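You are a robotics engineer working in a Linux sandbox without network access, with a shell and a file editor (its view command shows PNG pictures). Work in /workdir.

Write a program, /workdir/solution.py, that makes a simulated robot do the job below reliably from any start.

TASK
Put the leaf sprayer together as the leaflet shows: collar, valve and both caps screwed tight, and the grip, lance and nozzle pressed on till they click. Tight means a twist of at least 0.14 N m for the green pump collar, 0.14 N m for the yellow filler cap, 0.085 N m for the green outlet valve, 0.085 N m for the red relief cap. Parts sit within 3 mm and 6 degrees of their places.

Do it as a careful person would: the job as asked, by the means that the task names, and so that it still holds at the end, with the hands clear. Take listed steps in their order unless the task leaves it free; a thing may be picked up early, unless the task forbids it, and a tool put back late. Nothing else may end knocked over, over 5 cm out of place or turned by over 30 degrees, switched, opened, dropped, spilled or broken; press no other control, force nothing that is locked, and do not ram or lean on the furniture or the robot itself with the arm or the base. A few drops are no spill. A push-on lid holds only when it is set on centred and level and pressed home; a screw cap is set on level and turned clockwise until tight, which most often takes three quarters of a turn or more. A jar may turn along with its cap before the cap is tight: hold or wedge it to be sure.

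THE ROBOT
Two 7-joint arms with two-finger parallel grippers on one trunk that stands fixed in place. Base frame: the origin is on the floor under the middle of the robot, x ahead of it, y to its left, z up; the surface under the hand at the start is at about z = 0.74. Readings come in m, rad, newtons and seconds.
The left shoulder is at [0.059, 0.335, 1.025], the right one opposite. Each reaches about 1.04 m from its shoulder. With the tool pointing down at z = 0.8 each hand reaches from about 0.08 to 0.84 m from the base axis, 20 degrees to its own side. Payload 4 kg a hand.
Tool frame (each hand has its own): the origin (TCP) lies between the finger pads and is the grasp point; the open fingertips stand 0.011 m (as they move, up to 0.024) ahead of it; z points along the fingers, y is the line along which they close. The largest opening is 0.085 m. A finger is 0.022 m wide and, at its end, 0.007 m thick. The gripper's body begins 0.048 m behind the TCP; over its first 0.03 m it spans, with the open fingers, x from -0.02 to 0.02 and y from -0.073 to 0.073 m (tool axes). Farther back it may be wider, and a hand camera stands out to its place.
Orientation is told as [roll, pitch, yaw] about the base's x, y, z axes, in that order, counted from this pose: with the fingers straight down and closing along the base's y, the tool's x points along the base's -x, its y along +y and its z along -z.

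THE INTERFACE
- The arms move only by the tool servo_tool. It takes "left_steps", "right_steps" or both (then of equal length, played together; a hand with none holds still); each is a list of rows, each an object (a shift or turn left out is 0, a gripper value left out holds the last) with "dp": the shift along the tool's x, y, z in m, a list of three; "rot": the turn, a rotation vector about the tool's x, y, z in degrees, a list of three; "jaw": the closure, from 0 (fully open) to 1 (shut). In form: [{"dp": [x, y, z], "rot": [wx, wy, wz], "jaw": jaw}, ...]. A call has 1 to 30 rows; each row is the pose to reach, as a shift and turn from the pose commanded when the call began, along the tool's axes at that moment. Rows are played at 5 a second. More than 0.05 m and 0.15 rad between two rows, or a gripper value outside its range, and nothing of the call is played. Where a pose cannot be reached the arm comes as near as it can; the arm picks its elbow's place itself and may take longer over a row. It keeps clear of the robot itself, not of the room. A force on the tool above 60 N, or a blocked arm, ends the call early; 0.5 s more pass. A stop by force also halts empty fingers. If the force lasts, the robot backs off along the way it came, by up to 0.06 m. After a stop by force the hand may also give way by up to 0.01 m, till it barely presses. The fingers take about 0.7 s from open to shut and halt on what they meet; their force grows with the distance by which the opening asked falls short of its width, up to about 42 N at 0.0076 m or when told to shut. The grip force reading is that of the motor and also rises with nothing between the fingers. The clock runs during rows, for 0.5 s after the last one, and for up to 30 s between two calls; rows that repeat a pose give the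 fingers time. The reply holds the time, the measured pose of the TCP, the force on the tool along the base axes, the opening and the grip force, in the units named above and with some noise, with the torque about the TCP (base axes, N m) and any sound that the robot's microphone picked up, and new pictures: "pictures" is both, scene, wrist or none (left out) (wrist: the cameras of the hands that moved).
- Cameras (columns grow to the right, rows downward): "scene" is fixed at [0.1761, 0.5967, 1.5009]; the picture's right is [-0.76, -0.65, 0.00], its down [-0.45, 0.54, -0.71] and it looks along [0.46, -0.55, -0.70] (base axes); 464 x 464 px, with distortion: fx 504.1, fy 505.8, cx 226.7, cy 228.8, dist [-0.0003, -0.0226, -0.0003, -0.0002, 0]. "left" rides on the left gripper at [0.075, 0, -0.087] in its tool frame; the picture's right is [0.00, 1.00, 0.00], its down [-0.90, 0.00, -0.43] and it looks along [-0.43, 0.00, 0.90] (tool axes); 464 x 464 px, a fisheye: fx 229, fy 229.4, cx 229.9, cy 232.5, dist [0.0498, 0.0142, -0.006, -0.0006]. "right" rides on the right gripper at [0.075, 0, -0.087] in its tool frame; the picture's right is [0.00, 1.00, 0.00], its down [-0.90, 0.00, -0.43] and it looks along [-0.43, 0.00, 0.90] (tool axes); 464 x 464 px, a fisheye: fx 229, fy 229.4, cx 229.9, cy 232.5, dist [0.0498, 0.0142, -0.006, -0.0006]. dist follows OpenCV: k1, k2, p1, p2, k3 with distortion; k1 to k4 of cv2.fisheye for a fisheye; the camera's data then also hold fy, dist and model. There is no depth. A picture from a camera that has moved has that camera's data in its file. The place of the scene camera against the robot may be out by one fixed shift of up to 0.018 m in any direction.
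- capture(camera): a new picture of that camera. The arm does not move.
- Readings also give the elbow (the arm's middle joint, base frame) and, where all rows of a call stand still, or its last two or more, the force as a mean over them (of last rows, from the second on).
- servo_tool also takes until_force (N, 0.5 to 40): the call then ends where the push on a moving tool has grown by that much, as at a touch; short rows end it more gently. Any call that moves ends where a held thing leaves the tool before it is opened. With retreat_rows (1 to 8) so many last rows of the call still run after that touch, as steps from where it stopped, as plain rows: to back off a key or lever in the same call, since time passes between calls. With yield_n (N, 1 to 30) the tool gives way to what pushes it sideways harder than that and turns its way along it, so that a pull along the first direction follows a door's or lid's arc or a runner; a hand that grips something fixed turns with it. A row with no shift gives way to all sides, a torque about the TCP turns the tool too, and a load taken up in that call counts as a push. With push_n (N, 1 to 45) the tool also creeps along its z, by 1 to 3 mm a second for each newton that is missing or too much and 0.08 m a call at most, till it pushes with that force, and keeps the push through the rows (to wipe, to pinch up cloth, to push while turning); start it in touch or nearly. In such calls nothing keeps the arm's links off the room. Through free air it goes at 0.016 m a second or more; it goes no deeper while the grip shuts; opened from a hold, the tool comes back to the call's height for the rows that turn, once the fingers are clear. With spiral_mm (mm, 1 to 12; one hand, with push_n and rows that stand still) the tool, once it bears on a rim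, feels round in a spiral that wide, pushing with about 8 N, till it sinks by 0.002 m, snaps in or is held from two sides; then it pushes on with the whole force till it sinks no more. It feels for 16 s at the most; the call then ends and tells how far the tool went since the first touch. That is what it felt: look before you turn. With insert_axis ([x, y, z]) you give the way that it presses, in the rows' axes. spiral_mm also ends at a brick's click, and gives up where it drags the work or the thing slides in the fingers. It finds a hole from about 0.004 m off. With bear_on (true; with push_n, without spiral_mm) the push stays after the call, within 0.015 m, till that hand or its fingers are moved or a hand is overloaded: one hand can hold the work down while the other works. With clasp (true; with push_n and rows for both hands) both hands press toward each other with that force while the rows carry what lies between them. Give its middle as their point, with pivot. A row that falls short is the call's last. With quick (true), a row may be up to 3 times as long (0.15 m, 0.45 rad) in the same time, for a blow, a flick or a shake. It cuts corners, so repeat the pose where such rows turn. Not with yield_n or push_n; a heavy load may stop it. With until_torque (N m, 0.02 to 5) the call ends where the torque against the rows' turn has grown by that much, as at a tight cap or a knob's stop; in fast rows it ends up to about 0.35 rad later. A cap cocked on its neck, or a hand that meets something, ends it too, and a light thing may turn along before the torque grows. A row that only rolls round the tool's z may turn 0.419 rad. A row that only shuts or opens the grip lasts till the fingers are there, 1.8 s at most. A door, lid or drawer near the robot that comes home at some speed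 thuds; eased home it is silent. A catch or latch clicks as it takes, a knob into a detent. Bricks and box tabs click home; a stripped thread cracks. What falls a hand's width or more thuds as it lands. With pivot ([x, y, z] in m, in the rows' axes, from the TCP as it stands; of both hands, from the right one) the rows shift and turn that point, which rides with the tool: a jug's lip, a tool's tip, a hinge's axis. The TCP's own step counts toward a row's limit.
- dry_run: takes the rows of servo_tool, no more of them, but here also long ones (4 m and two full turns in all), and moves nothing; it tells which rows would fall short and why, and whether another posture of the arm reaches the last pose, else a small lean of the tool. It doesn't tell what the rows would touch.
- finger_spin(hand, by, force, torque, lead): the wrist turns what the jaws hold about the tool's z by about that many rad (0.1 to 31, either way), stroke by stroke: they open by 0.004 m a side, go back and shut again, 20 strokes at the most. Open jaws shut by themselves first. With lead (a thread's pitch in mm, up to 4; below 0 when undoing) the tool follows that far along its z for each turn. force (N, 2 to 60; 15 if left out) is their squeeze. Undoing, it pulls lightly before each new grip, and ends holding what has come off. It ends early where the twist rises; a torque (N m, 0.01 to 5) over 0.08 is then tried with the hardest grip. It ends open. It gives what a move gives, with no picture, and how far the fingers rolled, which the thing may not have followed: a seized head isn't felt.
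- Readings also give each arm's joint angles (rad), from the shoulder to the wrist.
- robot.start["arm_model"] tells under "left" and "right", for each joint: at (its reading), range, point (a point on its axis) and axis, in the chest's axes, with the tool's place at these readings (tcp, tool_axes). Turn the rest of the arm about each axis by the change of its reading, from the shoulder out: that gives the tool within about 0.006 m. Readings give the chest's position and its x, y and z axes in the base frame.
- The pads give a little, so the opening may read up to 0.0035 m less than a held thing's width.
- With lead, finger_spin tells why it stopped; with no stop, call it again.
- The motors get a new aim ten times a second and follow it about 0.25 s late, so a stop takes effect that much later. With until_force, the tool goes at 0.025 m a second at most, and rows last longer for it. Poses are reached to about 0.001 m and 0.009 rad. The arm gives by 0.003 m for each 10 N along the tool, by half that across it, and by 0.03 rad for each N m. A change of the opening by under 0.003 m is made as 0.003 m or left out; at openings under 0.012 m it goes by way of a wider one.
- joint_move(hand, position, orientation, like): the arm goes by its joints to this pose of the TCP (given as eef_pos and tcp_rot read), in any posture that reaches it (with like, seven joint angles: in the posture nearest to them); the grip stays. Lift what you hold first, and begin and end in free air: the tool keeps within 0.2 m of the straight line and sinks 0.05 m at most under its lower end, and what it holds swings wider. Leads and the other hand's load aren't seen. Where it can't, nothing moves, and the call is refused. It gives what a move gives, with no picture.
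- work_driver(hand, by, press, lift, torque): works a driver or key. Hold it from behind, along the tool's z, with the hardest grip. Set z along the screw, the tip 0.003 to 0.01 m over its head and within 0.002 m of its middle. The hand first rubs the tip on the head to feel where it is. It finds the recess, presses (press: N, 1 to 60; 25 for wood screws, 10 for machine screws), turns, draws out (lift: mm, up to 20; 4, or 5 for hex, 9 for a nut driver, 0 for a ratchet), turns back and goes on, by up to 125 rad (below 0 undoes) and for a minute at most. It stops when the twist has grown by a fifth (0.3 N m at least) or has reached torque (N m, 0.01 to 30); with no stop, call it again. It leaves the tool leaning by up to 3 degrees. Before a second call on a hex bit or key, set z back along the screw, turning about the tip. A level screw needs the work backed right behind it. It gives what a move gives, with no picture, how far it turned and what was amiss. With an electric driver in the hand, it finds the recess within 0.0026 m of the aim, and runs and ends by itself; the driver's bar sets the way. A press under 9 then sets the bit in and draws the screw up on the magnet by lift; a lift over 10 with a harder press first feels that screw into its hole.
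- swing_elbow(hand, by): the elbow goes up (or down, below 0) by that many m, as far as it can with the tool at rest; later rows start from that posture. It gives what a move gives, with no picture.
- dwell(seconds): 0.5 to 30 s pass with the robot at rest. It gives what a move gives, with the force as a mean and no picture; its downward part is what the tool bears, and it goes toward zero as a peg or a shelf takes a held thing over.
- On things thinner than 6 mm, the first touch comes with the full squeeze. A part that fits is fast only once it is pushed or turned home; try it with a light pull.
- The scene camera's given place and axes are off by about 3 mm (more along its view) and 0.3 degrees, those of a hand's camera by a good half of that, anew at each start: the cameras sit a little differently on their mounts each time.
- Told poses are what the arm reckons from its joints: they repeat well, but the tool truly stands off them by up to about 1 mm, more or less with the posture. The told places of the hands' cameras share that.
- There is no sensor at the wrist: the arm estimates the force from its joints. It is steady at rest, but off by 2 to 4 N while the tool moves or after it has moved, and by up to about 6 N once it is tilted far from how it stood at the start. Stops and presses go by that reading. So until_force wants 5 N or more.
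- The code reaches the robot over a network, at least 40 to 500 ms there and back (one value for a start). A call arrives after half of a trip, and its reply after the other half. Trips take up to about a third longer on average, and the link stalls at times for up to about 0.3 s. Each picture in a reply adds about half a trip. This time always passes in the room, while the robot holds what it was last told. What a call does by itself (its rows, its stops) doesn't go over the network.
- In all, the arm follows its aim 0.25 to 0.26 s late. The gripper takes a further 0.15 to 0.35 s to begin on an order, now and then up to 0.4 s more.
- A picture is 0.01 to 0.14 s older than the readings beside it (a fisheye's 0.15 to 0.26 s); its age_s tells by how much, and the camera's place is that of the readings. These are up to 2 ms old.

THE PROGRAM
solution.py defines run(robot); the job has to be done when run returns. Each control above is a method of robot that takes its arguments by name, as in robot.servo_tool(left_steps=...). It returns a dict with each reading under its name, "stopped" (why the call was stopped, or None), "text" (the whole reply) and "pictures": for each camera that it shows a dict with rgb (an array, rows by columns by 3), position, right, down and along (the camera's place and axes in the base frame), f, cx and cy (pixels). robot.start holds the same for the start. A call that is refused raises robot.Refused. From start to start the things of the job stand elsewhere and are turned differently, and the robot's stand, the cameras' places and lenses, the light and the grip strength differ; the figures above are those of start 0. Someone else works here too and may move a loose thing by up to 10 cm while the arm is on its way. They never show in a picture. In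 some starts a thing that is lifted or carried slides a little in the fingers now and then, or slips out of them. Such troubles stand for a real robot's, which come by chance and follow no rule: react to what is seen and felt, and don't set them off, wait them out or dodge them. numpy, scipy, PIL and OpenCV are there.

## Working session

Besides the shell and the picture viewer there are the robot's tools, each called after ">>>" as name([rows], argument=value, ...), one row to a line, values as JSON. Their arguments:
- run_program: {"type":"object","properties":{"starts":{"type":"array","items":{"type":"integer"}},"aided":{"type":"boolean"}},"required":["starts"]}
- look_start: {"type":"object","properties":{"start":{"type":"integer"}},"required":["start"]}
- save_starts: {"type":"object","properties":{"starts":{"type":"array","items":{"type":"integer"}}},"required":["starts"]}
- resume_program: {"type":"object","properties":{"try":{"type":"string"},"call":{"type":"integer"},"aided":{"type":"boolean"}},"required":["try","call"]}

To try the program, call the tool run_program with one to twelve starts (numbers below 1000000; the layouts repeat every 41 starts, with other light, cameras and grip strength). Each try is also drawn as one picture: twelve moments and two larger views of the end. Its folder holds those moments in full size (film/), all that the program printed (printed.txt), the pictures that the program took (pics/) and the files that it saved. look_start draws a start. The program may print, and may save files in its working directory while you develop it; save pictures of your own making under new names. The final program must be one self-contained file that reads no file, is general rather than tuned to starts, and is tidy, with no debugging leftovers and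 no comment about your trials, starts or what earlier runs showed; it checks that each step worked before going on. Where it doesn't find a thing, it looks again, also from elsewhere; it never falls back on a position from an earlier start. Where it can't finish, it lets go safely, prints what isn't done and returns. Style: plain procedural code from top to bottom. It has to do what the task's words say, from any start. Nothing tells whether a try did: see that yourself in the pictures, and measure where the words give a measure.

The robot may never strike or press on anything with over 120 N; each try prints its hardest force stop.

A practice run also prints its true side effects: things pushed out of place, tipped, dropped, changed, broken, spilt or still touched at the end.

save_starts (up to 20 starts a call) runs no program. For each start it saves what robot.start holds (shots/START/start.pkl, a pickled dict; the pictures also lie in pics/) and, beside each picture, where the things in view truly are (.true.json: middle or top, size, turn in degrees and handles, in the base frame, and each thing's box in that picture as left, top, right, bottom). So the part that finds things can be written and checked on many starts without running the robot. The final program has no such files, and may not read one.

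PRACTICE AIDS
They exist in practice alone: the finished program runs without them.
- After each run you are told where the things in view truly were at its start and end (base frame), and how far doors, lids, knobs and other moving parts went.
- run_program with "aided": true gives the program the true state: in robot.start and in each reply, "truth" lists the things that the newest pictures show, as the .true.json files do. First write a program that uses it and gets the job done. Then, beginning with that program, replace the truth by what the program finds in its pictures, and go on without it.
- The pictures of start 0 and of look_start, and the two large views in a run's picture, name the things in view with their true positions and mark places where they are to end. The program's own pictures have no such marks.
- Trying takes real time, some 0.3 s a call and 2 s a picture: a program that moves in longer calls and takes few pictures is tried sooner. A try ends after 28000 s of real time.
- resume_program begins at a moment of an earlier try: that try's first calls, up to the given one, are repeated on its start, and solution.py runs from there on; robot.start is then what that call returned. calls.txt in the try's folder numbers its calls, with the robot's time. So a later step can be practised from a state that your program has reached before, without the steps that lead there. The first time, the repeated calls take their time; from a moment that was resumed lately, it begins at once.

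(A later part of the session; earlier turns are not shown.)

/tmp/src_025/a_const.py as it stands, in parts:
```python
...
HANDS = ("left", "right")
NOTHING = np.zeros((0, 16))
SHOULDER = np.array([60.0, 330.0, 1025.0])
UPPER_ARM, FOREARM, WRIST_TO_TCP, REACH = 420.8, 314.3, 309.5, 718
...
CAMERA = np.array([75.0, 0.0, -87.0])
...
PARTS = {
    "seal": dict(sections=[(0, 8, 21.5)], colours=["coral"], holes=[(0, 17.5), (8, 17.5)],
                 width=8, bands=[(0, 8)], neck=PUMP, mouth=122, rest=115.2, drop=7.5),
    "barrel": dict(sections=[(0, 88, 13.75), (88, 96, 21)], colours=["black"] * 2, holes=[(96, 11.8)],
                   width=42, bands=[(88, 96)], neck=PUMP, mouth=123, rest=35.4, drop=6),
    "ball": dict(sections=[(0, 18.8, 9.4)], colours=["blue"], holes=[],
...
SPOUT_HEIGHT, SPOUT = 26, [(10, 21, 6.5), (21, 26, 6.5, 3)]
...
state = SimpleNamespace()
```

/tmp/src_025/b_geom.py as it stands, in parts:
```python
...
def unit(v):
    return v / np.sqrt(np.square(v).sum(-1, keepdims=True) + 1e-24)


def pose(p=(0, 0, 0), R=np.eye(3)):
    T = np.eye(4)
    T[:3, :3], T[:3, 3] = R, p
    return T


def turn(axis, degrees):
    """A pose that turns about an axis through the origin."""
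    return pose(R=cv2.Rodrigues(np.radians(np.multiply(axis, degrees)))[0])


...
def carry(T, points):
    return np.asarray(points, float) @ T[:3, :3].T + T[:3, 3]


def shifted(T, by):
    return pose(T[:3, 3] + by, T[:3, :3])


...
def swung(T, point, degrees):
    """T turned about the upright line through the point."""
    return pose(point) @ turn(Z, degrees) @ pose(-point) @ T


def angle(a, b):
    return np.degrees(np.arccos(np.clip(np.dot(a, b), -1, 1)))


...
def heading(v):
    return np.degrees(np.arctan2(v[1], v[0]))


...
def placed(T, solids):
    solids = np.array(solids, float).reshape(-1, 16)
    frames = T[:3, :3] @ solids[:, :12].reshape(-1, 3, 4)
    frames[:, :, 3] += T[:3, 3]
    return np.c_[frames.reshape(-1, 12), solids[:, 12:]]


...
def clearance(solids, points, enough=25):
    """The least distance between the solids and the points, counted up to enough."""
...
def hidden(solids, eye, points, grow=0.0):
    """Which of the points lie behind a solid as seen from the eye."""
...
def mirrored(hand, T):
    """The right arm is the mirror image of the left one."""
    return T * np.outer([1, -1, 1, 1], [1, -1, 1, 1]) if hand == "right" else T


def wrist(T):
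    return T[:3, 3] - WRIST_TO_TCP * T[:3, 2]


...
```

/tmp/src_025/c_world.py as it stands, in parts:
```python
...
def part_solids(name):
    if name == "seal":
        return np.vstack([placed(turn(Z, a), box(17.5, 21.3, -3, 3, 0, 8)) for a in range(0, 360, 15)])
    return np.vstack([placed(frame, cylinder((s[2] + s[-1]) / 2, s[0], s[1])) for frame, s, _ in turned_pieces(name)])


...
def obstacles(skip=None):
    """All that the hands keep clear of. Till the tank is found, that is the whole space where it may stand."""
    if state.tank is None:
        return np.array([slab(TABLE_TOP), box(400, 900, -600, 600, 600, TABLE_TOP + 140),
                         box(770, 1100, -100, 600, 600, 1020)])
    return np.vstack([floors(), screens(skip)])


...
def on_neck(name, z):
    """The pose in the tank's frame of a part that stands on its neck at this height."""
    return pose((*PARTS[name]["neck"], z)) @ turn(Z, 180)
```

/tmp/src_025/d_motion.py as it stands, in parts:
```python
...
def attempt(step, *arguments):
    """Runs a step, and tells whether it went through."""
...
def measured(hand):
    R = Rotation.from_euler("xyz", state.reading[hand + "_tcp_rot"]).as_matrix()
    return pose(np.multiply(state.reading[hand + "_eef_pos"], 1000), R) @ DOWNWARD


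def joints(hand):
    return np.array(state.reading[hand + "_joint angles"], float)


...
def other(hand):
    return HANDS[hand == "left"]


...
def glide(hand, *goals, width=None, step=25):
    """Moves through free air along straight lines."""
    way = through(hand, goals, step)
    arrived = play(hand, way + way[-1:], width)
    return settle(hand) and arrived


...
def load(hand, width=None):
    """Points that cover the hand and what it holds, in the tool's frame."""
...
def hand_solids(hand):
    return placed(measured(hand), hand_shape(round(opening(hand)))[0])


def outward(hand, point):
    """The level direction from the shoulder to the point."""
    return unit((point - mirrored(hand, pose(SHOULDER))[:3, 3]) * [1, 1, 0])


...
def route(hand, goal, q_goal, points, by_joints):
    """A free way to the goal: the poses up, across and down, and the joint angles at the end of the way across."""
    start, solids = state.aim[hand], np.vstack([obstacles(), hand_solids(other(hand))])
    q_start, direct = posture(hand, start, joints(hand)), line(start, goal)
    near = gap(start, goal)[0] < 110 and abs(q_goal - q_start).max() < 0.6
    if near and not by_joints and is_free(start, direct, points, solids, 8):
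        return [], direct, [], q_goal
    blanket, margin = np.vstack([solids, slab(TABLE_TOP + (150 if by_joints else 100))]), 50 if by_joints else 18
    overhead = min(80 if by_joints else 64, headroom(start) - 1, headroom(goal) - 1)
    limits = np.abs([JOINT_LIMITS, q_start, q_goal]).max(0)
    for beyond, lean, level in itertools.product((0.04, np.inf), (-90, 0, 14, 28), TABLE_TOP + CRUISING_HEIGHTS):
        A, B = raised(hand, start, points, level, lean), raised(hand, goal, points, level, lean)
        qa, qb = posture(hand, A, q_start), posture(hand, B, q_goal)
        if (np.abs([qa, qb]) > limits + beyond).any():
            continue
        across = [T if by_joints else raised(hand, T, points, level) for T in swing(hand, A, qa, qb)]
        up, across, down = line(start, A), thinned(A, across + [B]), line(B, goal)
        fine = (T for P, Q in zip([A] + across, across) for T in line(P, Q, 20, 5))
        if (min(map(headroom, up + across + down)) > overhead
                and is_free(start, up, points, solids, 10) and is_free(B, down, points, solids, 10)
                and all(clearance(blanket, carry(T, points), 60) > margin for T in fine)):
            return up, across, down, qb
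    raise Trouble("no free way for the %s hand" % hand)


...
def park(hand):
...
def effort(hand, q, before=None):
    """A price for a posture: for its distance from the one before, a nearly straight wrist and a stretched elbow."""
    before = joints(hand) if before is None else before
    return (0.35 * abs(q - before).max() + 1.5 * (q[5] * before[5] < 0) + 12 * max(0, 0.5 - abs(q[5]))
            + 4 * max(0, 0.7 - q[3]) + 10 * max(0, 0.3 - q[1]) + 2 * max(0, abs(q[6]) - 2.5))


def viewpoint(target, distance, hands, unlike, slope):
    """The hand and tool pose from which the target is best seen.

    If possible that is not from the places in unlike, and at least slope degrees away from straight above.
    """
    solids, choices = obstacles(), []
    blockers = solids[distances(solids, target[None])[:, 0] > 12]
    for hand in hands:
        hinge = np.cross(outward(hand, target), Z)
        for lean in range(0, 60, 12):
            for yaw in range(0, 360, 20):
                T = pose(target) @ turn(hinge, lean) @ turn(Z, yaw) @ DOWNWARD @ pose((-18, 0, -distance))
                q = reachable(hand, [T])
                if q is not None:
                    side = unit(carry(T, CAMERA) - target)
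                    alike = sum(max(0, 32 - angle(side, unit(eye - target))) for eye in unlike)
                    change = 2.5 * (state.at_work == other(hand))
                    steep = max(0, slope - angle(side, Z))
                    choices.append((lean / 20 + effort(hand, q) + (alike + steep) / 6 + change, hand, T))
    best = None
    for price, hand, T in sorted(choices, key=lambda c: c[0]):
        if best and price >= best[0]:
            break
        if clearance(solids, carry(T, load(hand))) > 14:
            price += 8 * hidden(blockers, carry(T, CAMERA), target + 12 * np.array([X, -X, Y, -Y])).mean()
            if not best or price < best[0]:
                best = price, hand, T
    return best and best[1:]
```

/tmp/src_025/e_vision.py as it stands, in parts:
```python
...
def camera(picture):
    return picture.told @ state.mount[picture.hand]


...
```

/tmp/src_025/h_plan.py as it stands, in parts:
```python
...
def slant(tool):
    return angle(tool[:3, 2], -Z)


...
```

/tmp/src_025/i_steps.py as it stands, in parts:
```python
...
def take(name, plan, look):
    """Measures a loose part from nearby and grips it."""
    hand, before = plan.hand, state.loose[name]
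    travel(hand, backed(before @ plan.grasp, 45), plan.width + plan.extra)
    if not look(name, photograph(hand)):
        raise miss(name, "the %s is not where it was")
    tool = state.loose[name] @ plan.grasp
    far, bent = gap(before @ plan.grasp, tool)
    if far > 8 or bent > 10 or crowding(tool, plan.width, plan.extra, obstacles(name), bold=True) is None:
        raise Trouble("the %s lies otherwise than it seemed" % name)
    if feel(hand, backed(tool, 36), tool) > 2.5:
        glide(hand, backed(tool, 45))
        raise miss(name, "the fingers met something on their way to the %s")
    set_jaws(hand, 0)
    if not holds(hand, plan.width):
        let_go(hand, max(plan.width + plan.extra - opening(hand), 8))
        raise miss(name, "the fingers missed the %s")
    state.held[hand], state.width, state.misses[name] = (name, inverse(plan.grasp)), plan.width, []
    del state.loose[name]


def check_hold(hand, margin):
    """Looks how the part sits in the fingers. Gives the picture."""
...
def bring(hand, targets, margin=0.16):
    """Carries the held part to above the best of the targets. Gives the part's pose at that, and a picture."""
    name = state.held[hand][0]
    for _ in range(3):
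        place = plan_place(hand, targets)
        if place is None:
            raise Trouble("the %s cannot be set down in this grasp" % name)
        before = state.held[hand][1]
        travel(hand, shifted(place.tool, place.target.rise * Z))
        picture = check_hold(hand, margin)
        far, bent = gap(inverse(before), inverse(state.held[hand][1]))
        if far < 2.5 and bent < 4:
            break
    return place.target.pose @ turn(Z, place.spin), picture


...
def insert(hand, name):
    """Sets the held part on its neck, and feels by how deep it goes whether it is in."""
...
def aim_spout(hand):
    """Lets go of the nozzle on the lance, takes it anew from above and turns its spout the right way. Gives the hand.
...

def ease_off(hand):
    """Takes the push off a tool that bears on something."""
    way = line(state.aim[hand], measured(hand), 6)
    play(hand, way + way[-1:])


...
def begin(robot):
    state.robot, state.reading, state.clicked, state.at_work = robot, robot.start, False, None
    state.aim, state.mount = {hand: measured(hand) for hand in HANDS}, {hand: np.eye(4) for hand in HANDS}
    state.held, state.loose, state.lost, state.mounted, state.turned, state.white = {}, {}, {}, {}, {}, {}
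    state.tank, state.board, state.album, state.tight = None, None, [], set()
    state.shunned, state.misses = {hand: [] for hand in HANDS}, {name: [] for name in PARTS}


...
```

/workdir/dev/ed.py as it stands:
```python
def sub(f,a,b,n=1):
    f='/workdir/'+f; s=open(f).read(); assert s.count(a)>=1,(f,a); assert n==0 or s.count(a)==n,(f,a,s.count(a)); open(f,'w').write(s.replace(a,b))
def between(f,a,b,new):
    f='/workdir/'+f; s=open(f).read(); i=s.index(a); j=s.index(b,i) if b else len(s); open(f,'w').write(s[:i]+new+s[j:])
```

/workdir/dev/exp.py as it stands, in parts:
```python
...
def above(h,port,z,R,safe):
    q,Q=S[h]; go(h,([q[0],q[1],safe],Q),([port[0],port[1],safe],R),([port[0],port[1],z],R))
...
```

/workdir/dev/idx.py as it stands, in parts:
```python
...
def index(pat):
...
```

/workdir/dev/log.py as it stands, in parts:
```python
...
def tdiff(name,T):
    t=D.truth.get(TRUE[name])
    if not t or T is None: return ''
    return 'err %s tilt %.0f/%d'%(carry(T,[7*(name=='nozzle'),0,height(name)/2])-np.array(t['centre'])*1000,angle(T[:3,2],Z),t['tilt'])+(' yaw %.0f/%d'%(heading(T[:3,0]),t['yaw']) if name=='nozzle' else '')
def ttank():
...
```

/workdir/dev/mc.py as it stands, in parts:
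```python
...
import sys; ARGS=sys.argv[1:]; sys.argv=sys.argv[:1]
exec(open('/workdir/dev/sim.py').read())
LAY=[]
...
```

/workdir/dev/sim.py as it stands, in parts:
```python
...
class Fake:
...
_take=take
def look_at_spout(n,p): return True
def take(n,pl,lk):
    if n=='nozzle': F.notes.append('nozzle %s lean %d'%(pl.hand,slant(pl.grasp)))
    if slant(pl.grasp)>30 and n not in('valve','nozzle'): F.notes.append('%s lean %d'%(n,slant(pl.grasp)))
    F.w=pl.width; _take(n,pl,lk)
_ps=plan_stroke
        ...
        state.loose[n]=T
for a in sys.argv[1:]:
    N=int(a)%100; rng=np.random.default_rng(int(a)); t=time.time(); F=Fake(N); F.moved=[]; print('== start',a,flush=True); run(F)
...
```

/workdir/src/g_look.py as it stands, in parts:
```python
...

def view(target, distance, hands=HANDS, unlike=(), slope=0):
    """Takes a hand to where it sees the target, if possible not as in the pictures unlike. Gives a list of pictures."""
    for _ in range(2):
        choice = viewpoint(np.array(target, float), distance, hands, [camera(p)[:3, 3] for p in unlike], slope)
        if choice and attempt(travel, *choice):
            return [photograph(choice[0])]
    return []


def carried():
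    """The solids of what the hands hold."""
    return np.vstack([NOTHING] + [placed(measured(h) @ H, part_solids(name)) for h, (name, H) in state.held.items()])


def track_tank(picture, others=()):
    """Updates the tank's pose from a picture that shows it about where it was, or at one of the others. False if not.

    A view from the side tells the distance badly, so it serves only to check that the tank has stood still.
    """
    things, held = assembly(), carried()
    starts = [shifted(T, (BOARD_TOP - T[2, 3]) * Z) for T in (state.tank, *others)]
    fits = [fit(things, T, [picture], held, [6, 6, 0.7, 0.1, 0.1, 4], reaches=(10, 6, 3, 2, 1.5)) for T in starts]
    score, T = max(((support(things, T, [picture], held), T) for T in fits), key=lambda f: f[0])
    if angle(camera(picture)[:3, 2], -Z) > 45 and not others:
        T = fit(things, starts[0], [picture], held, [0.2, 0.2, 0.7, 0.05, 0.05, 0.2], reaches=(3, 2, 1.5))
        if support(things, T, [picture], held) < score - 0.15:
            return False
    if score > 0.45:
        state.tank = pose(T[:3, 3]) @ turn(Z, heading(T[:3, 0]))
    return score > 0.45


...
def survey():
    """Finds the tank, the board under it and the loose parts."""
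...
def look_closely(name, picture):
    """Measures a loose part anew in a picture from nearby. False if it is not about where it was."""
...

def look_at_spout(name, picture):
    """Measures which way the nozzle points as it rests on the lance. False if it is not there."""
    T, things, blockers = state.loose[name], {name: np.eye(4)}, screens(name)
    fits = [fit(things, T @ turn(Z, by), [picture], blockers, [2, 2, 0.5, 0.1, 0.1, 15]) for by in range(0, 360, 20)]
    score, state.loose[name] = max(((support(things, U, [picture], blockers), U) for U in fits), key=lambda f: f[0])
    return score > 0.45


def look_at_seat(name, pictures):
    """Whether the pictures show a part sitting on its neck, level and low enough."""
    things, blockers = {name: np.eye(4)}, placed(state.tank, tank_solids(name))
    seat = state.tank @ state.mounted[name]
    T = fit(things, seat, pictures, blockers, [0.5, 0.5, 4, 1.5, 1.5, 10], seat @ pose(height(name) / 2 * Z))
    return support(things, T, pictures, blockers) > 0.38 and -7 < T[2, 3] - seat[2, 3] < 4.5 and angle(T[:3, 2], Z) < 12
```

```bash
cd /workdir; cat src/f_find.py; cat dev/ed.py; diff /tmp/src_022/i_steps.py src/i_steps.py | head -150
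```

```text
# ---------------------------------------------------------------- finding things in pictures

def assembly():
    return {"tank": np.eye(4), **state.mounted}


def balance_white(pictures):
    """Takes the brighter part of the tank's top for white."""
    top = carry(state.tank, [(x, y, TANK_HEIGHT) for x in (-46, -38, 38, 46) for y in (-88, -75, -30, 30, 75, 88)])
    seen = []
    for picture in pictures:
        pixels = project(picture, top)
        keep = in_frame(picture, pixels) & ~hidden(picture.hands, camera(picture)[:3, 3], top, 3)
        seen.append(shades(picture, pixels[None])[0, keep])
    seen = np.vstack(seen)
    if len(seen) > 8:
        state.white[pictures[0].hand] *= np.median(seen[seen.min(1) >= np.percentile(seen.min(1), 60)], axis=0)


def search_tank(pictures):
    """Looks for the tank's white oblong in a view from above that is made of the pictures. Gives its pose or None."""
    grid = np.stack(np.meshgrid(np.arange(330, 950, 6), np.arange(-480, 480, 6), BOARD_TOP + TANK_HEIGHT), -1)[:, :, 0]
    votes, views = np.zeros((2, *grid.shape[:2]), np.float32)
    for picture in pictures:
        pixels = project(picture, grid)
        covered = hidden(picture.hands, camera(picture)[:3, 3], grid.reshape(-1, 3), 2).reshape(votes.shape)
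        valid = in_frame(picture, pixels) & ~covered
        votes += valid * (2 * likeness("white", shades(picture, pixels)) - 1)
        views += valid
    peaks, patch = [], np.stack(np.meshgrid(*[np.arange(-150, 151, 6)] * 2, 0), -1)[:, :, 0]
    for yaw in range(0, 180, 6):
        beyond = (abs(patch @ turn(Z, yaw)[:3, :3]) - [60, 100, 99]).max(-1)
        match = cv2.filter2D(votes / np.maximum(views, 1), -1, np.float32((beyond < 0) * 1.6 - (beyond < 24) * 0.6))
        at = np.unravel_index(match.argmax(), match.shape)
        peaks.append((match[at], pose(grid[at] - TANK_HEIGHT * Z) @ turn(Z, yaw)))
    starts = [T @ turn(Z, flip) for _, T in sorted(peaks, key=lambda g: -g[0])[:2] for flip in (0, 180)]
    found = [fit(assembly(), T, pictures, NOTHING, [15, 15, 0.5, 0.1, 0.1, 8], None, (14, 10, 6, 4, 2)) for T in starts]
    scores = [support(assembly(), T, pictures, NOTHING) for T in found]
    return found[np.argmax(scores)] if max(scores) > 0.45 else None


@functools.lru_cache(None)
def resting_ways(name, leaning=False):
    """The ways in which a part can rest on a flat top, or also lean: its tilt, and the height of its middle."""
    z, r = np.array([(s[k], s[2 - 3 * k]) for s in PARTS[name]["sections"] for k in (0, 1)]).T
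    tilts = np.radians(np.arange(181))[:, None]
    above = (r * np.sin(tilts) - (z - np.average(z, weights=r ** 2)) * np.cos(tilts)).max(1)
    low = [0] if name in ("ball", "seal") else list(np.flatnonzero(above == ndimage.minimum_filter1d(above, 9)))
    low += [25, 45, 65, 90, 115, 135, 155] if leaning and name != "ball" else []
    return [(int(t), (r * np.sin(tilts[t]) - (z - height(name) / 2) * np.cos(tilts[t])).max()) for t in low]


def at_rest(name, way, place, yaw, spin=0):
    """The pose of a part that rests in this way with its middle above the place."""
    return pose(place + way[1] * Z) @ turn(Z, yaw) @ turn(Y, way[0]) @ turn(Z, spin) @ pose(-height(name) / 2 * Z)


def resting_poses(name, place, leaning):
    for way in resting_ways(name, leaning):
        lying, sided = 0 < way[0] < 180, name == "nozzle"
        for yaw in range(0, 360, 30) if lying or sided else [0]:
            for spin in (79, -79) if lying and sided else [0]:
                yield at_rest(name, way, place, yaw, spin)


def patches(name, picture, blockers):
    """The patches in the picture that could be the part: their distances, the floor under them, their directions."""
    coloured = [(s, colour) for s, colour in zip(PARTS[name]["sections"], PARTS[name]["colours"]) if colour]
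    sizes = sum(2 * (s[1] - s[0]) * s[2] for s, _ in coloured), np.pi * max(s[2] for s, _ in coloured) ** 2
    mask = np.uint8(likeness(coloured[0][1], picture.rgb / state.white[picture.hand]) > 0.5)
    eye, blockers = camera(picture)[:3, 3], np.vstack([picture.hands, blockers])
    if coloured[0][1] == "white":
        white_things = np.vstack([leaflet(), placed(state.tank, tank_solids()[:2])])
        mask[mask > 0] = ~hidden(white_things, eye, eye + 900 * sight(picture, np.argwhere(mask)[:, ::-1]), 2)
    _, _, stats, centres = cv2.connectedComponentsWithStats(cv2.morphologyEx(mask, cv2.MORPH_CLOSE, np.ones((3, 3))))
    for area, centre in zip(stats[1:, 4] / picture.focal.prod(), centres[1:]):
        way = sight(picture, centre) if area > 3e-4 and in_frame(picture, centre) else Z
        for level in (TABLE_TOP, BOARD_TOP, BOARD_TOP + TANK_HEIGHT) if way[2] < -0.3 else ():
            far = (level + 14 - eye[2]) / way[2]
            place = eye + far * way
            if (250 < place[0] < 1000 and abs(place[1]) < 750 and 0.2 * min(sizes) < area * far ** 2 < 2 * sum(sizes)
                    and level in floors_near(place) and not hidden(blockers, eye, (place - 25 * way)[None])[0]):
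                yield far, place - 14 * Z, way


def guesses(name, picture, place, way, leaning):
    """Resting poses that put the coloured portion of the part on the line of sight."""
    pieces = [(carry(frame, (s[0] + s[1]) / 2 * Z), (s[1] - s[0]) * s[2])
              for frame, s, colour in turned_pieces(name) if colour != "plain"]
    centre = sum(p * area for p, area in pieces) / sum(area for _, area in pieces)
    eye = camera(picture)[:3, 3]
    for T in resting_poses(name, place, leaning):
        for c in carry(T, [centre, (height(name) - 4) * Z][:1 + (T[2, 2] > 0.99 and height(name) > 50)]):
            yield shifted(T, eye + way * (c[2] - eye[2]) / way[2] - c)


def flipped(name, T):
    return T @ pose(height(name) * Z) @ turn(X, 180)


def end_for_end(name, T, pictures):
    """Whether a cap lies the other way round than T has it: its open end is dark in the middle, its top is not."""
    bore, radius, vote = PARTS[name]["holes"][0][1], PARTS[name]["sections"][0][2], 0
    for picture in pictures:
        eye = camera(picture)[:3, 3]
        for z, side in ((0, -1), (height(name), 1)):
            rings = [circle(T, z, r, "")[0] for r in (0.6 * bore, (bore + radius) / 2)]
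            toward = eye - carry(T, z * Z)
            facing = side * T[:3, 2] @ unit(toward)
            covered = hidden(np.vstack([picture.hands, screens(name)]), eye, rings[1]).mean()
            if facing > 0.25 and covered < 0.2 and in_frame(picture, project(picture, rings[1])).all():
                inner, outer = (np.median(shades(picture, project(picture, ring)[None]).max(2)) for ring in rings)
                vote += side * np.clip(0.77 - inner / (outer + 1e-3), -0.25, 0.25) * facing / (toward @ toward)
    return vote > 0


def fit_resting(name, T, pictures, reaches=(9, 6, 3, 2, 1.5)):
    """Fits a part that rests on a flat top, beginning with the resting pose that is nearest to T."""
    centre, yaw, swivel = middle(name, T), heading(T[:3, 2]), 0.1 if name == "ball" else 10
    way = min(resting_ways(name), key=lambda w: abs(w[0] - angle(T[:3, 2], Z)))
    place = np.r_[centre[:2], min(floors_near(centre, 5), key=lambda z: abs(z + way[1] - centre[2]))]
    T = at_rest(name, way, place, yaw, heading(at_rest(name, way, place, yaw)[:3, :3].T @ T[:3, 0]))
    slack = [5, 5, 0.1, swivel if 0 < way[0] < 180 else 0.1, 0.1, swivel]
    return fit({name: np.eye(4)}, T, pictures, screens(name), slack, pose(middle(name, T)) @ turn(Z, yaw), reaches)


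def plausibility(name, T, pictures):
    """Up to 1; less for a part that would be sunk in something, mostly hidden, or tall and standing on its head."""
    solids = np.vstack([floors(), leaflet(), placed(state.tank, tank_solids()[:1]), stands(name, -3)])
    blockers = screens(name)
    sunk, on_its_head = clearance(solids, carry(T, part_skin(name))) < -4.5, height(name) > 80 and T[2, 2] < -0.9
    shown = max(share_shown({name: np.eye(4)}, T, picture, blockers) for picture in pictures)
    return (1 - 0.4 * sunk) * (1 - 0.2 * on_its_head) * min(0.5 + shown, 1)


def measure(name, T, pictures):
    """Fits a loose part freely and as resting on a flat top, a lying one also end for end. Gives score and pose."""
    things, blockers, swivel = {name: np.eye(4)}, screens(name), 0.1 if name == "ball" else 10
    slack = [8, 8, 2, swivel, swivel, 2 * swivel]
    free = fit(things, T, pictures, blockers, slack, pose(middle(name, T)))
    if name == "nozzle":
        turned = [fit(things, free @ turn(Z, by), pictures, blockers, slack, pose(middle(name, T)))
                  for by in range(40, 360, 40)]
        free = max([free] + turned, key=lambda U: support(things, U, pictures, blockers))
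    length = 10 + height(name) / 2 * np.hypot(*free[:2, 2]) + PARTS[name]["sections"][0][2]
    propped = len(set(floors_near(middle(name, free), length))) > 1 or (
        clearance(blockers, carry(free, part_skin(name))) < 3 and free[2, 2] < 0.97)
    fits = [(0.94 if propped else 0.8, free), (1, fit_resting(name, free, pictures, (5, 3, 2, 1.5))),
            (1, fit_resting(name, T, pictures))]
    if name not in ("ball", "seal") and abs(free[2, 2]) < 0.5:
        fits.append((0.92, fit_resting(name, flipped(name, free), pictures)))
    scores = np.array([[support(things, U, pictures, blockers, in_colour) for in_colour in (True, False)]
                       for _, U in fits])
    scores *= [[weight * plausibility(name, U, pictures)] for weight, U in fits]
    best = scores.sum(1).argmax()
    T = fits[best][1]
    if name == "seal" and T[2, 2] < 0 or name == "red cap" and end_for_end(name, T, pictures):
        T = flipped(name, T)
    return scores[best][0], T


def best_views(name, T, pictures, count=4):
    blockers = screens(name)
    return sorted(pictures, key=lambda p: -share_shown({name: np.eye(4)}, T, p, blockers)
                  / np.linalg.norm(camera(p)[:3, 3] - T[:3, 3]))[:count]


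def candidates(name, pictures, leaning):
    """Scores and poses for all that might be the part in the pictures. With leaning, odd poses are tried too."""
    blockers, groups = screens(name), []
    spots = [(*patch, picture) for picture in pictures for patch in patches(name, picture, blockers)]
    for _, place, way, picture in sorted(spots, key=lambda s: s[0]):
        group = next((g for g in groups if np.linalg.norm(g[0][1] - place) < 22), None)
        if group is None:
            groups.append([(picture, place, way)])
        else:
            group.append((picture, place, way))
    likely = [[state.board @ pose((*STANDS[name][:2], 0))]] if name in STANDS else []
    if name == "nozzle" and "filter" in state.mounted:
        likely.append([state.tank @ on_neck(name, PARTS[name]["rest"])])
    for group in groups:
        likely.append([])
        for picture, place, way in group[:2]:
            rough = [(overlap(name, T, picture, blockers), T) for T in guesses(name, picture, place, way, leaning)]
            best = sorted(rough, key=lambda r: r[0])[-4 - 6 * leaning:]
            likely[-1] += [T for score, T in best + rough[:1] if score > 0.15]
    ranked = []
    for poses in filter(None, likely):
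        views = best_views(name, poses[0], pictures, 3)
        rough = [(np.mean([overlap(name, T, p, blockers) for p in views]), T) for T in poses]
        ranked.append(sorted(rough, key=lambda r: -r[0]))
    for group in sorted(ranked, key=lambda g: -g[0][0])[:5]:
        tried = []
        for score, T in group:
            alike = any(gap(T, U)[1] < 20 and gap(T, U)[0] < 6 for U in tried)
            if score > 0.1 and not alike and (len(tried) < 3 + 3 * leaning or T[2, 2] > 0.99):
                tried.append(T)
                yield measure(name, T, best_views(name, T, pictures))


def doubt(name, T):
    """Each time that a part could not be taken at a place counts against its being there."""
    return 0.12 * sum(np.linalg.norm(place - middle(name, T)) < 15 for place in state.misses[name])


def clashes(name, T):
    """Whether another loose part lies where this one would."""
    taken = np.vstack([NOTHING] + [placed(P, part_solids(n)) for n, P in state.loose.items()])
    return clearance(taken, carry(T, part_skin(name))) < -3 or clearance(taken, middle(name, T)[None]) < 2


def search_parts(names, pictures):
    """Looks for the loose parts in the pictures and notes where they lie. The least doubtful part chooses first."""
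    found, leaning = {}, len(names) == 1 and len(pictures) > 1
    for name in names:
        options = [(score - doubt(name, T), T) for score, T in candidates(name, pictures, leaning)]
        found[name] = sorted(options, key=lambda c: -c[0])
    while True:
        for name, options in found.items():
            options[:] = [(score, T) for score, T in options
                          if score > 0.42 and name not in state.loose and not clashes(name, T)]
        leads = {name: options[0][0] - max([0.3] + [score for score, T in options if gap(T, options[0][1])[0] > 120])
                 for name, options in found.items() if options}
        if not leads:
            return
        name = max(leads, key=leads.get)
        state.loose[name] = found[name][0][1]
def sub(f,a,b,n=1):
    f='/workdir/'+f; s=open(f).read(); assert s.count(a)>=1,(f,a); assert n==0 or s.count(a)==n,(f,a,s.count(a)); open(f,'w').write(s.replace(a,b))
def between(f,a,b,new):
    f='/workdir/'+f; s=open(f).read(); i=s.index(a); j=s.index(b,i) if b else len(s); open(f,'w').write(s[:i]+new+s[j:])
18c18
<     """Notes that a part could not be taken where it seemed to lie, so that it is looked for again. Gives the trouble."""
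---
>     """Notes that a part was not to be had where it seemed to lie, so that it is looked for anew. Gives the trouble."""
24,25c24,25
< def take(name, plan):
<     """Measures a loose part from nearby, grips it and lifts it."""
---
> def take(name, plan, look):
>     """Measures a loose part from nearby and grips it."""
28c28
<     if not look_closely(name, photograph(hand)):
---
>     if not look(name, photograph(hand)):
43d42
<     glide(hand, shifted(state.aim[hand], 35 * Z), step=15)
135c134,135
<         take(name, plan)
---
>         take(name, plan, look_closely)
>         glide(plan.hand, shifted(state.aim[plan.hand], 35 * Z), step=15)
150c150
<     """The poses through which a part goes onto its neck, in the tank's frame. The collar first meets the leaning rod."""
---
>     """The poses in the tank's frame by which a part goes onto its neck. The collar first meets the leaning rod."""
206a207,225
> def aim_spout(hand):
>     """Lets go of the nozzle on the lance, takes it anew from above and turns its spout the right way. Gives the hand.
> 
>     The nozzle may have rolled as it was picked up, and the fingers may hide its spout.
>     """
>     name = "nozzle"
>     state.loose[name] = state.tank @ on_neck(name, held_height(hand))
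>     let_go(hand)
>     targets = neck_targets(name)
>     plan = plan_move(name, grasps(name), targets, False) or plan_move(name, grasps(name), targets, True)
>     if plan is None:
>         raise Trouble("no hand can turn the nozzle")
>     take(name, plan, look_at_spout)
>     tool, found = state.aim[plan.hand], state.aim[plan.hand] @ inverse(plan.grasp)
>     way = line(tool, swung(tool, found[:3, 3], heading(-state.tank[:3, 0]) - heading(found[:3, 0])), 2, 3)
>     play(plan.hand, way + way[-1:])
>     return plan.hand
> 
> 
268c287,288
<     if not track_tank(photograph(hand), [swung(before, axis, -by) for by in np.arange(min(degrees, 8), degrees + 1, 8)]):
---
>     turned = [swung(before, axis, -by) for by in np.arange(min(degrees, 8), degrees + 1, 8)]
>     if not track_tank(photograph(hand), turned):
343a364,365
>         if name == "nozzle" and not state.clicked:
>             hand = aim_spout(hand)
357c379
<     """After a step has gone wrong: frees the hands, and looks at the tank and at the loose part that lies under this one."""
---
>     """After a step has gone wrong: frees the hands, and looks at the tank and at the loose part under this one."""
362c384,385
<     if below and "home" not in PARTS[below[-1]]:
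---
>     covered = name in state.loose and gap(state.loose[name], state.tank @ on_neck(name, PARTS[name]["rest"]))[0] < 12
>     if below and "home" not in PARTS[below[-1]] and not covered:
```

```bash
cd /workdir; python - <<'E'
import sys; sys.path.insert(0,'dev')
from ed import *
# steps
sub('src/i_steps.py','def take(name, plan, look):\n    """Measures a loose part from nearby and grips it."""','def take(name, plan):\n    """Measures a loose part from nearby, grips it and lifts it."""')
sub('src/i_steps.py','if not look(name, photograph(hand)):','if not look_closely(name, photograph(hand)):')
sub('src/i_steps.py','    del state.loose[name]\n','    del state.loose[name]\n    glide(hand, shifted(state.aim[hand], 35 * Z), step=15)\n')
sub('src/i_steps.py','        take(name, plan, look_closely)\n        glide(plan.hand, shifted(state.aim[plan.hand], 35 * Z), step=15)\n','        take(name, plan)\n')
between('src/i_steps.py','def aim_spout(hand):','def ease_off','')
sub('src/i_steps.py','        if name == "nozzle" and not state.clicked:\n            hand = aim_spout(hand)\n','')
sub('src/i_steps.py','''        picture = check_hold(hand, margin)
''','''        picture = check_hold(hand, margin)
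        if name == "nozzle" and place.target.final:
            look_at_spout(hand)
''')
# look
between('src/g_look.py','def look_at_spout','def look_at_seat','''def look_at_spout(hand):
    """Measures from above, with the other hand's camera, which way the held nozzle points: it rolls as it is taken."""
    name, H = state.held[hand]
    T, things, state.at_work = measured(hand) @ H, {name: np.eye(4)}, other(hand)
    pictures = view(carry(T, (12, 0, SPOUT_HEIGHT)), 55, [other(hand)], toward=unit(Z - 0.15 * T[:3, 0]))
    if pictures:
        fits = [fit(things, T @ turn(Z, by), pictures, NOTHING, [2, 2, 1, 0.5, 0.5, 10]) for by in range(-24, 25, 12)]
        score, U = max(((support(things, U, pictures, NOTHING), U) for U in fits), key=lambda f: f[0])
        if score > 0.45:
            state.held[hand] = name, H @ turn(Z, heading(T[:3, :3].T @ U[:3, 0]))
    park(other(hand))
    state.at_work = hand


''')
sub('src/g_look.py','''def view(target, distance, hands=HANDS, unlike=(), slope=0):
    """Takes a hand to where it sees the target, if possible not as in the pictures unlike. Gives a list of pictures."""
    for _ in range(2):
        choice = viewpoint(np.array(target, float), distance, hands, [camera(p)[:3, 3] for p in unlike], slope)
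''','''def view(target, distance, hands=HANDS, unlike=(), slope=0, toward=None):
    """Takes a hand to where it sees the target. Gives a list of pictures.

    If possible the target is not seen as in the pictures unlike, and from at least slope degrees off the vertical,
    or with the camera in the direction toward.
    """
    def dislike(side):
        alike = sum(max(0, 32 - angle(side, unit(camera(p)[:3, 3] - target))) for p in unlike)
        return (alike + max(0, slope - angle(side, Z)) + (0 if toward is None else angle(side, toward))) / 6

    for _ in range(2):
        choice = viewpoint(np.array(target, float), distance, hands, dislike)
''')
between('src/g_look.py','def carried():','def track_tank','')
# motion
sub('src/d_motion.py','''def outward(hand, point):''','''def carried(hands=HANDS):
    """The solids of what the hands hold."""
    held = [placed(measured(hand) @ H, part_solids(name)) for hand, (name, H) in state.held.items() if hand in hands]
    return np.vstack([NOTHING] + held)


def outward(hand, point):''')
sub('src/d_motion.py','np.vstack([obstacles(), hand_solids(other(hand))])','np.vstack([obstacles(), hand_solids(other(hand)), carried([other(hand)])])')
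sub('src/d_motion.py','''def viewpoint(target, distance, hands, unlike, slope):
    """The hand and tool pose from which the target is best seen.

    If possible that is not from the places in unlike, and at least slope degrees away from straight above.
    """
    solids, choices = obstacles(), []
''','''def viewpoint(target, distance, hands, dislike):
    """The hand and tool pose from which the target is best seen. dislike prices the direction of the camera from it."""
    solids, choices = np.vstack([obstacles()] + [arm_solids(h) for h in state.held if h not in hands]), []
''')
between('src/d_motion.py','                    side = unit(carry(T, CAMERA) - target)','    best = None','''                    change, side = 2.5 * (state.at_work == other(hand)), unit(carry(T, CAMERA) - target)
                    choices.append((lean / 20 + effort(hand, q) + dislike(side) + change, hand, T))
''')
sub('src/d_motion.py','def carried(hands=HANDS):','''def arm_solids(hand):
    return hand_solids(hand)


def carried(hands=HANDS):''')
# dev
sub('dev/sim.py','''def look_at_spout(n,p): return True
def take(n,pl,lk):''','''_las=look_at_spout
def fit(th,T,*a,**k): return T
def support(*a): return 1
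def take(n,pl):''')
sub('dev/sim.py','_take(n,pl,lk)','_take(n,pl)')
E
cat > /tmp/noz.py <<'E'
import sys
src=open('/workdir/dev/sim.py').read(); exec(src[:src.index('for a in sys.argv[1:]:')])
def arm(h):
    q=np.degrees(joints(h)); E=mirrored(h,pose(SHOULDER)@turn(Z,-q[0])@turn(Y,q[1])@pose(UPPER_ARM*Z))[:3,3]; T=measured(h)
    return np.vstack([np.linspace(E,wrist(T),10),np.linspace(wrist(T),T[:3,3]-160*T[:3,2],5)])
_ph=photograph
def photograph(h):
    if other(h) in state.held:
        o=other(h); T=measured(o)@state.held[o][1]; tg=carry(T,(12,0,26)); eye=carry(measured(h),CAMERA); side=unit(eye-tg)
        print('  hold %s slant %.0f wrist %s | look slant %.0f wrist %s side %.0f spoutward %.0f  hands %.0f arms %.0f hid %.1f'%(o,slant(measured(o)),wrist(measured(o)).round(),slant(measured(h)),wrist(measured(h)).round(),angle(side,Z),90-angle(side,T[:3,0]),clearance(hand_solids(o),carry(measured(h),load(h)),200),np.linalg.norm(arm(h)[:,None]-arm(o),axis=2).min(),hidden(hand_solids(o),eye,carry(T,[(x,y,26) for x in (16,21,25) for y in (-6,6)])).mean()))
    return _ph(h)
for a in sys.argv[1:]:
    N=int(a)%100; rng=np.random.default_rng(int(a)); F=Fake(N); F.moved=[]; begin(F); survey(); print('==',a,'tank',state.tank[:2,3].round(),'tilt %.0f'%angle(state.loose['nozzle'][:3,2],Z))
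    state.tank=swung(state.tank,state.tank[:3,3],-18)
    for n,p in PARTS.items():
        if n!='nozzle': state.mounted[n]=on_neck(n,p.get('home',p['rest'])); del state.loose[n]
    attempt(mount,'nozzle'); print('  ',F.notes,flush=True)
E
export OMP_NUM_THREADS=1 OPENBLAS_NUM_THREADS=1; (python /tmp/noz.py $(seq 0 2 40) > /tmp/n0.txt 2>&1 &) ; python /tmp/noz.py $(seq 1 2 40) > /tmp/n1.txt 2>&1; sleep 15; cat /tmp/n0.txt /tmp/n1.txt
```

```text
== 0 tank [ 660. -100.] tilt 0
   ['nozzle right lean 7']
== 2 tank [660.  50.] tilt 90
  hold right slant 90 wrist [ 654. -285. 1015.] | look slant 24 wrist [ 533.  111. 1360.] side 3 spoutward 2  hands 44 arms 316 hid 0.0
Trouble: the nozzle cannot be set down in this grasp
   ['nozzle right lean 80', 'stage nozzle', 'nozzle right lean 90']
== 4 tank [610. -50.] tilt 90
  hold right slant 80 wrist [ 605. -380. 1072.] | look slant 24 wrist [ 497.   37. 1360.] side 3 spoutward 3  hands 40 arms 305 hid 0.0
  hold right slant 80 wrist [ 738. -368. 1072.] | look slant 24 wrist [ 494.   31. 1360.] side 6 spoutward 1  hands 50 arms 324 hid 0.0
Trouble: the nozzle cannot be set down in this grasp
   ['nozzle right lean 80']
== 6 tank [610. -50.] tilt 90
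  hold right slant 45 wrist [ 616. -292. 1244.] | look slant 36 wrist [ 444.   73. 1319.] side 14 spoutward 14  hands 17 arms 246 hid 0.0
  hold right slant 45 wrist [ 712. -284. 1244.] | look slant 24 wrist [ 494.   31. 1360.] side 6 spoutward 1  hands 25 arms 242 hid 0.0
Trouble: the nozzle cannot be set down in this grasp
   ['nozzle right lean 56', 'stage nozzle', 'nozzle right lean 45']
== 8 tank [610. -50.] tilt 90
  hold right slant 90 wrist [ 604. -388. 1015.] | look slant 24 wrist [ 497.   37. 1360.] side 3 spoutward 3  hands 48 arms 328 hid 0.0
Trouble: the nozzle cannot be set down in this grasp
   ['nozzle right lean 90']
== 10 tank [610. -50.] tilt 90
  hold right slant 45 wrist [ 616. -292. 1244.] | look slant 36 wrist [ 444.   73. 1319.] side 14 spoutward 14  hands 17 arms 246 hid 0.0
  hold right slant 45 wrist [ 712. -284. 1244.] | look slant 24 wrist [ 494.   31. 1360.] side 6 spoutward 1  hands 25 arms 242 hid 0.0
Trouble: the nozzle cannot be set down in this grasp
   ['nozzle right lean 56', 'stage nozzle', 'nozzle right lean 45']
== 12 tank [ 660. -100.] tilt 0
   ['nozzle right lean 7']
== 14 tank [ 610. -100.] tilt 90
  hold right slant 45 wrist [ 616. -342. 1244.] | look slant 36 wrist [ 451.   33. 1319.] side 14 spoutward 14  hands 17 arms 249 hid 0.0
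  hold right slant 45 wrist [ 712. -334. 1244.] | look slant 24 wrist [ 502.   -6. 1360.] side 2 spoutward 2  hands 24 arms 245 hid 0.0
Trouble: the nozzle cannot be set down in this grasp
   ['nozzle right lean 68', 'stage nozzle', 'nozzle right lean 45']
== 16 tank [610.  50.] tilt 90
  hold right slant 68 wrist [ 607. -261. 1137.] | look slant 24 wrist [ 485.  115. 1360.] side 3 spoutward 2  hands 25 arms 269 hid 0.0
  hold right slant 68 wrist [ 733. -250. 1137.] | look slant 24 wrist [ 485.  115. 1360.] side 3 spoutward 2  hands 40 arms 293 hid 0.0
Trouble: the nozzle cannot be set down in this grasp
   ['nozzle right lean 68']
== 18 tank [610. -50.] tilt 90
  hold right slant 90 wrist [ 604. -385. 1015.] | look slant 24 wrist [ 497.   37. 1360.] side 3 spoutward 3  hands 47 arms 326 hid 0.0
Trouble: the nozzle cannot be set down in this grasp
   ['None LIMIT [0.07 0.22 0.   1.46 0.   1.46 3.07] 552', 'nozzle right lean 90', 'stage nozzle', 'nozzle right lean 90']
== 20 tank [660.  50.] tilt 90
  hold right slant 90 wrist [ 654. -285. 1015.] | look slant 24 wrist [ 533.  111. 1360.] side 3 spoutward 2  hands 44 arms 316 hid 0.0
Trouble: the nozzle cannot be set down in this grasp
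   ['nozzle right lean 80', 'stage nozzle', 'nozzle right lean 90']
== 22 tank [610.   0.] tilt 90
  hold right slant 56 wrist [ 611. -282. 1197.] | look slant 24 wrist [ 489.   74. 1360.] side 5 spoutward 2  hands 16 arms 245 hid 0.0
  hold right slant 56 wrist [ 724. -272. 1197.] | look slant 24 wrist [ 489.   74. 1360.] side 5 spoutward 2  hands 32 arms 268 hid 0.0
Trouble: the nozzle cannot be set down in this grasp
   ['None LIMIT [-0.02  0.22  0.    1.42 -0.    1.5   3.16] 562', 'None LIMIT [-0.05  0.24  0.    1.42 -0.    1.48  3.08] 561', 'nozzle right lean 56']
== 24 tank [ 660. -100.] tilt 0
   ['nozzle right lean 7']
== 26 tank [ 660. -100.] tilt 90
  hold right slant 68 wrist [ 657. -411. 1137.] | look slant 24 wrist [ 549.  -11. 1360.] side 3 spoutward 3  hands 31 arms 279 hid 0.0
Trouble: the nozzle cannot be set down in this grasp
   ['None LIMIT [0.1  0.22 0.   1.53 0.   1.39 3.04] 535', 'nozzle right lean 68']
== 28 tank [ 660. -100.] tilt 0
   ['nozzle right lean 7']
== 30 tank [610.  50.] tilt 90
  hold left slant 90 wrist [ 724.  359. 1015.] | look slant 24 wrist [ 493.  -43. 1360.] side 6 spoutward -2  hands 54 arms 339 hid 0.0
  hold left slant 90 wrist [ 587.  364. 1015.] | look slant 24 wrist [ 493.  -43. 1360.] side 6 spoutward -2  hands 44 arms 316 hid 0.0
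Trouble: no free way for the left hand
   ['None LIMIT [ 0.06  0.22  0.    1.45 -0.    1.47  3.08] 554', 'nozzle left lean 90']
== 32 tank [ 660. -100.] tilt 90
  hold right slant 45 wrist [ 666. -342. 1244.] | look slant 36 wrist [ 496.   26. 1319.] side 14 spoutward 14  hands 17 arms 247 hid 0.0
Trouble: the nozzle cannot be set down in this grasp
   ['nozzle right lean 68', 'stage nozzle', 'nozzle right lean 45']
== 34 tank [610. -50.] tilt 90
  hold right slant 68 wrist [ 607. -364. 1138.] | look slant 24 wrist [ 497.   37. 1360.] side 3 spoutward 3  hands 31 arms 280 hid 0.0
  hold right slant 68 wrist [ 734. -353. 1138.] | look slant 24 wrist [ 494.   31. 1360.] side 6 spoutward 1  hands 43 arms 299 hid 0.0
Trouble: the nozzle cannot be set down in this grasp
   ['nozzle right lean 68']
== 36 tank [660.  50.] tilt 90
  hold right slant 90 wrist [ 654. -288. 1015.] | look slant 24 wrist [ 533.  111. 1360.] side 3 spoutward 2  hands 44 arms 318 hid 0.0
Trouble: the nozzle cannot be set down in this grasp
   ['nozzle right lean 90']
== 38 tank [660.   0.] tilt 90
  hold right slant 45 wrist [ 666. -242. 1244.] | look slant 36 wrist [ 484.  105. 1319.] side 15 spoutward 15  hands 16 arms 240 hid 0.0
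Trouble: the nozzle cannot be set down in this grasp
   ['None LIMIT [0.08 0.22 0.   1.54 0.   1.38 3.06] 534', 'nozzle right lean 45']
== 40 tank [660.   0.] tilt 0
   ['None LIMIT [ 0.08  0.22  0.    1.42 -0.    1.5   3.06] 562', 'nozzle right lean 15']
== 1 tank [610. -50.] tilt 90
  hold right slant 80 wrist [ 605. -380. 1072.] | look slant 24 wrist [ 497.   37. 1360.] side 3 spoutward 3  hands 40 arms 305 hid 0.0
  hold right slant 80 wrist [ 738. -368. 1072.] | look slant 24 wrist [ 494.   31. 1360.] side 6 spoutward 1  hands 50 arms 324 hid 0.0
Trouble: the nozzle cannot be set down in this grasp
   ['unseen grip', 'nozzle right lean 80']
== 3 tank [660.   0.] tilt 90
  hold right slant 45 wrist [ 666. -242. 1244.] | look slant 36 wrist [ 484.  105. 1319.] side 15 spoutward 15  hands 16 arms 240 hid 0.0
Trouble: the nozzle cannot be set down in this grasp
   ['nozzle right lean 68', 'stage nozzle', 'nozzle right lean 45']
== 5 tank [660. -50.] tilt 90
  hold right slant 45 wrist [ 666. -292. 1244.] | look slant 36 wrist [ 490.   66. 1319.] side 15 spoutward 15  hands 16 arms 244 hid 0.0
Trouble: the nozzle cannot be set down in this grasp
   ['nozzle right lean 80', 'stage nozzle', 'nozzle right lean 45']
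== 7 tank [710. -50.] tilt 90
  hold right slant 45 wrist [ 716. -292. 1244.] | look slant 36 wrist [ 536.   60. 1319.] side 15 spoutward 15  hands 16 arms 242 hid 0.0
Trouble: the nozzle cannot be set down in this grasp
   ['nozzle right lean 90', 'stage nozzle', 'nozzle right lean 45']
== 9 tank [610.   0.] tilt 90
  hold right slant 45 wrist [ 616. -242. 1244.] | look slant 36 wrist [ 437.  112. 1319.] side 15 spoutward 15  hands 16 arms 242 hid 0.0
  hold right slant 45 wrist [ 712. -234. 1244.] | look slant 24 wrist [ 489.   74. 1360.] side 5 spoutward 2  hands 23 arms 240 hid 0.0
Trouble: the nozzle cannot be set down in this grasp
   ['None LIMIT [-0.01  0.22  0.    1.52  0.    1.4   3.15] 538', 'nozzle right lean 45', 'stage nozzle', 'nozzle right lean 45']
== 11 tank [610.  50.] tilt 0
   ['None LIMIT [-0.02  0.17  0.    1.43 -0.    1.54 -3.12] 559', 'None LIMIT [-0.02  0.22  0.    1.37 -0.    1.55 -3.12] 573', 'nozzle left lean 4']
== 13 tank [ 660. -100.] tilt 90
   ['nozzle right lean 68', 'stage nozzle', 'nozzle right lean 7']
== 15 tank [ 610. -150.] tilt 90
  hold right slant 68 wrist [ 607. -461. 1137.] | look slant 24 wrist [ 507.  -50. 1360.] side 2 spoutward 2  hands 33 arms 283 hid 0.0
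Trouble: the nozzle cannot be set down in this grasp
   ['nozzle right lean 68']
== 17 tank [660. -50.] tilt 90
  hold right slant 90 wrist [ 654. -385. 1015.] | look slant 24 wrist [ 544.   32. 1360.] side 4 spoutward 3  hands 46 arms 325 hid 0.0
Trouble: the nozzle cannot be set down in this grasp
   ['nozzle right lean 90', 'stage nozzle', 'nozzle right lean 90']
== 19 tank [610. -50.] tilt 0
   ['None LIMIT [0.07 0.22 0.   1.39 0.   1.53 3.07] 570', 'nozzle right lean 4']
== 21 tank [660. -50.] tilt 90
  hold right slant 90 wrist [ 571. -366. 1015.] | look slant 24 wrist [ 544.   32. 1360.] side 4 spoutward 3  hands 41 arms 311 hid 0.0
  hold right slant 90 wrist [ 706. -390. 1015.] | look slant 24 wrist [ 541.   27. 1360.] side 5 spoutward 1  hands 51 arms 333 hid 0.0
Trouble: the nozzle cannot be set down in this grasp
   ['nozzle right lean 90']
== 23 tank [660.   0.] tilt 90
  hold right slant 68 wrist [ 657. -311. 1137.] | look slant 24 wrist [ 537.   69. 1360.] side 4 spoutward 2  hands 26 arms 271 hid 0.0
Trouble: the nozzle cannot be set down in this grasp
   ['None LIMIT [-0.09  0.38  0.    1.45 -0.    1.32  3.1 ] 556', 'nozzle right lean 68']
== 25 tank [610. -50.] tilt 90
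  hold right slant 90 wrist [ 604. -385. 1015.] | look slant 24 wrist [ 497.   37. 1360.] side 3 spoutward 3  hands 47 arms 326 hid 0.0
Trouble: the nozzle cannot be set down in this grasp
   ['nozzle right lean 90', 'stage nozzle', 'nozzle right lean 90']
== 27 tank [660. -50.] tilt 90
  hold right slant 90 wrist [ 654. -385. 1015.] | look slant 24 wrist [ 544.   32. 1360.] side 4 spoutward 3  hands 46 arms 325 hid 0.0
Trouble: the nozzle cannot be set down in this grasp
   ['nozzle right lean 80', 'stage nozzle', 'nozzle right lean 90']
== 29 tank [610.  50.] tilt 90
  hold left slant 90 wrist [ 724.  359. 1015.] | look slant 24 wrist [ 493.  -43. 1360.] side 6 spoutward -2  hands 54 arms 339 hid 0.0
  hold left slant 90 wrist [ 587.  364. 1015.] | look slant 24 wrist [ 493.  -43. 1360.] side 6 spoutward -2  hands 44 arms 316 hid 0.0
Trouble: no free way for the left hand
   ['nozzle left lean 90']
== 31 tank [ 610. -100.] tilt 90
  hold right slant 80 wrist [ 605. -430. 1072.] | look slant 24 wrist [ 502.   -6. 1360.] side 2 spoutward 2  hands 41 arms 308 hid 0.0
Trouble: the nozzle cannot be set down in this grasp
   ['nozzle right lean 80']
== 33 tank [ 660. -150.] tilt 90
  hold right slant 45 wrist [ 666. -392. 1244.] | look slant 36 wrist [ 503.  -16. 1319.] side 14 spoutward 14  hands 18 arms 249 hid 0.0
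Trouble: the nozzle cannot be set down in this grasp
   ['nozzle right lean 68', 'stage nozzle', 'nozzle right lean 45']
== 35 tank [ 660. -100.] tilt 90
  hold right slant 90 wrist [ 654. -438. 1015.] | look slant 24 wrist [ 549.  -11. 1360.] side 3 spoutward 3  hands 48 arms 329 hid 0.0
Trouble: the nozzle cannot be set down in this grasp
   ['nozzle right lean 90']
== 37 tank [ 660. -100.] tilt 90
  hold right slant 45 wrist [ 666. -342. 1244.] | look slant 36 wrist [ 496.   26. 1319.] side 14 spoutward 14  hands 17 arms 247 hid 0.0
Trouble: the nozzle cannot be set down in this grasp
   ['nozzle right lean 45']
== 39 tank [ 660. -100.] tilt 90
  hold right slant 80 wrist [ 655. -433. 1072.] | look slant 24 wrist [ 549.  -11. 1360.] side 3 spoutward 3  hands 41 arms 308 hid 0.0
Trouble: the nozzle cannot be set down in this grasp
   ['nozzle right lean 80']
```

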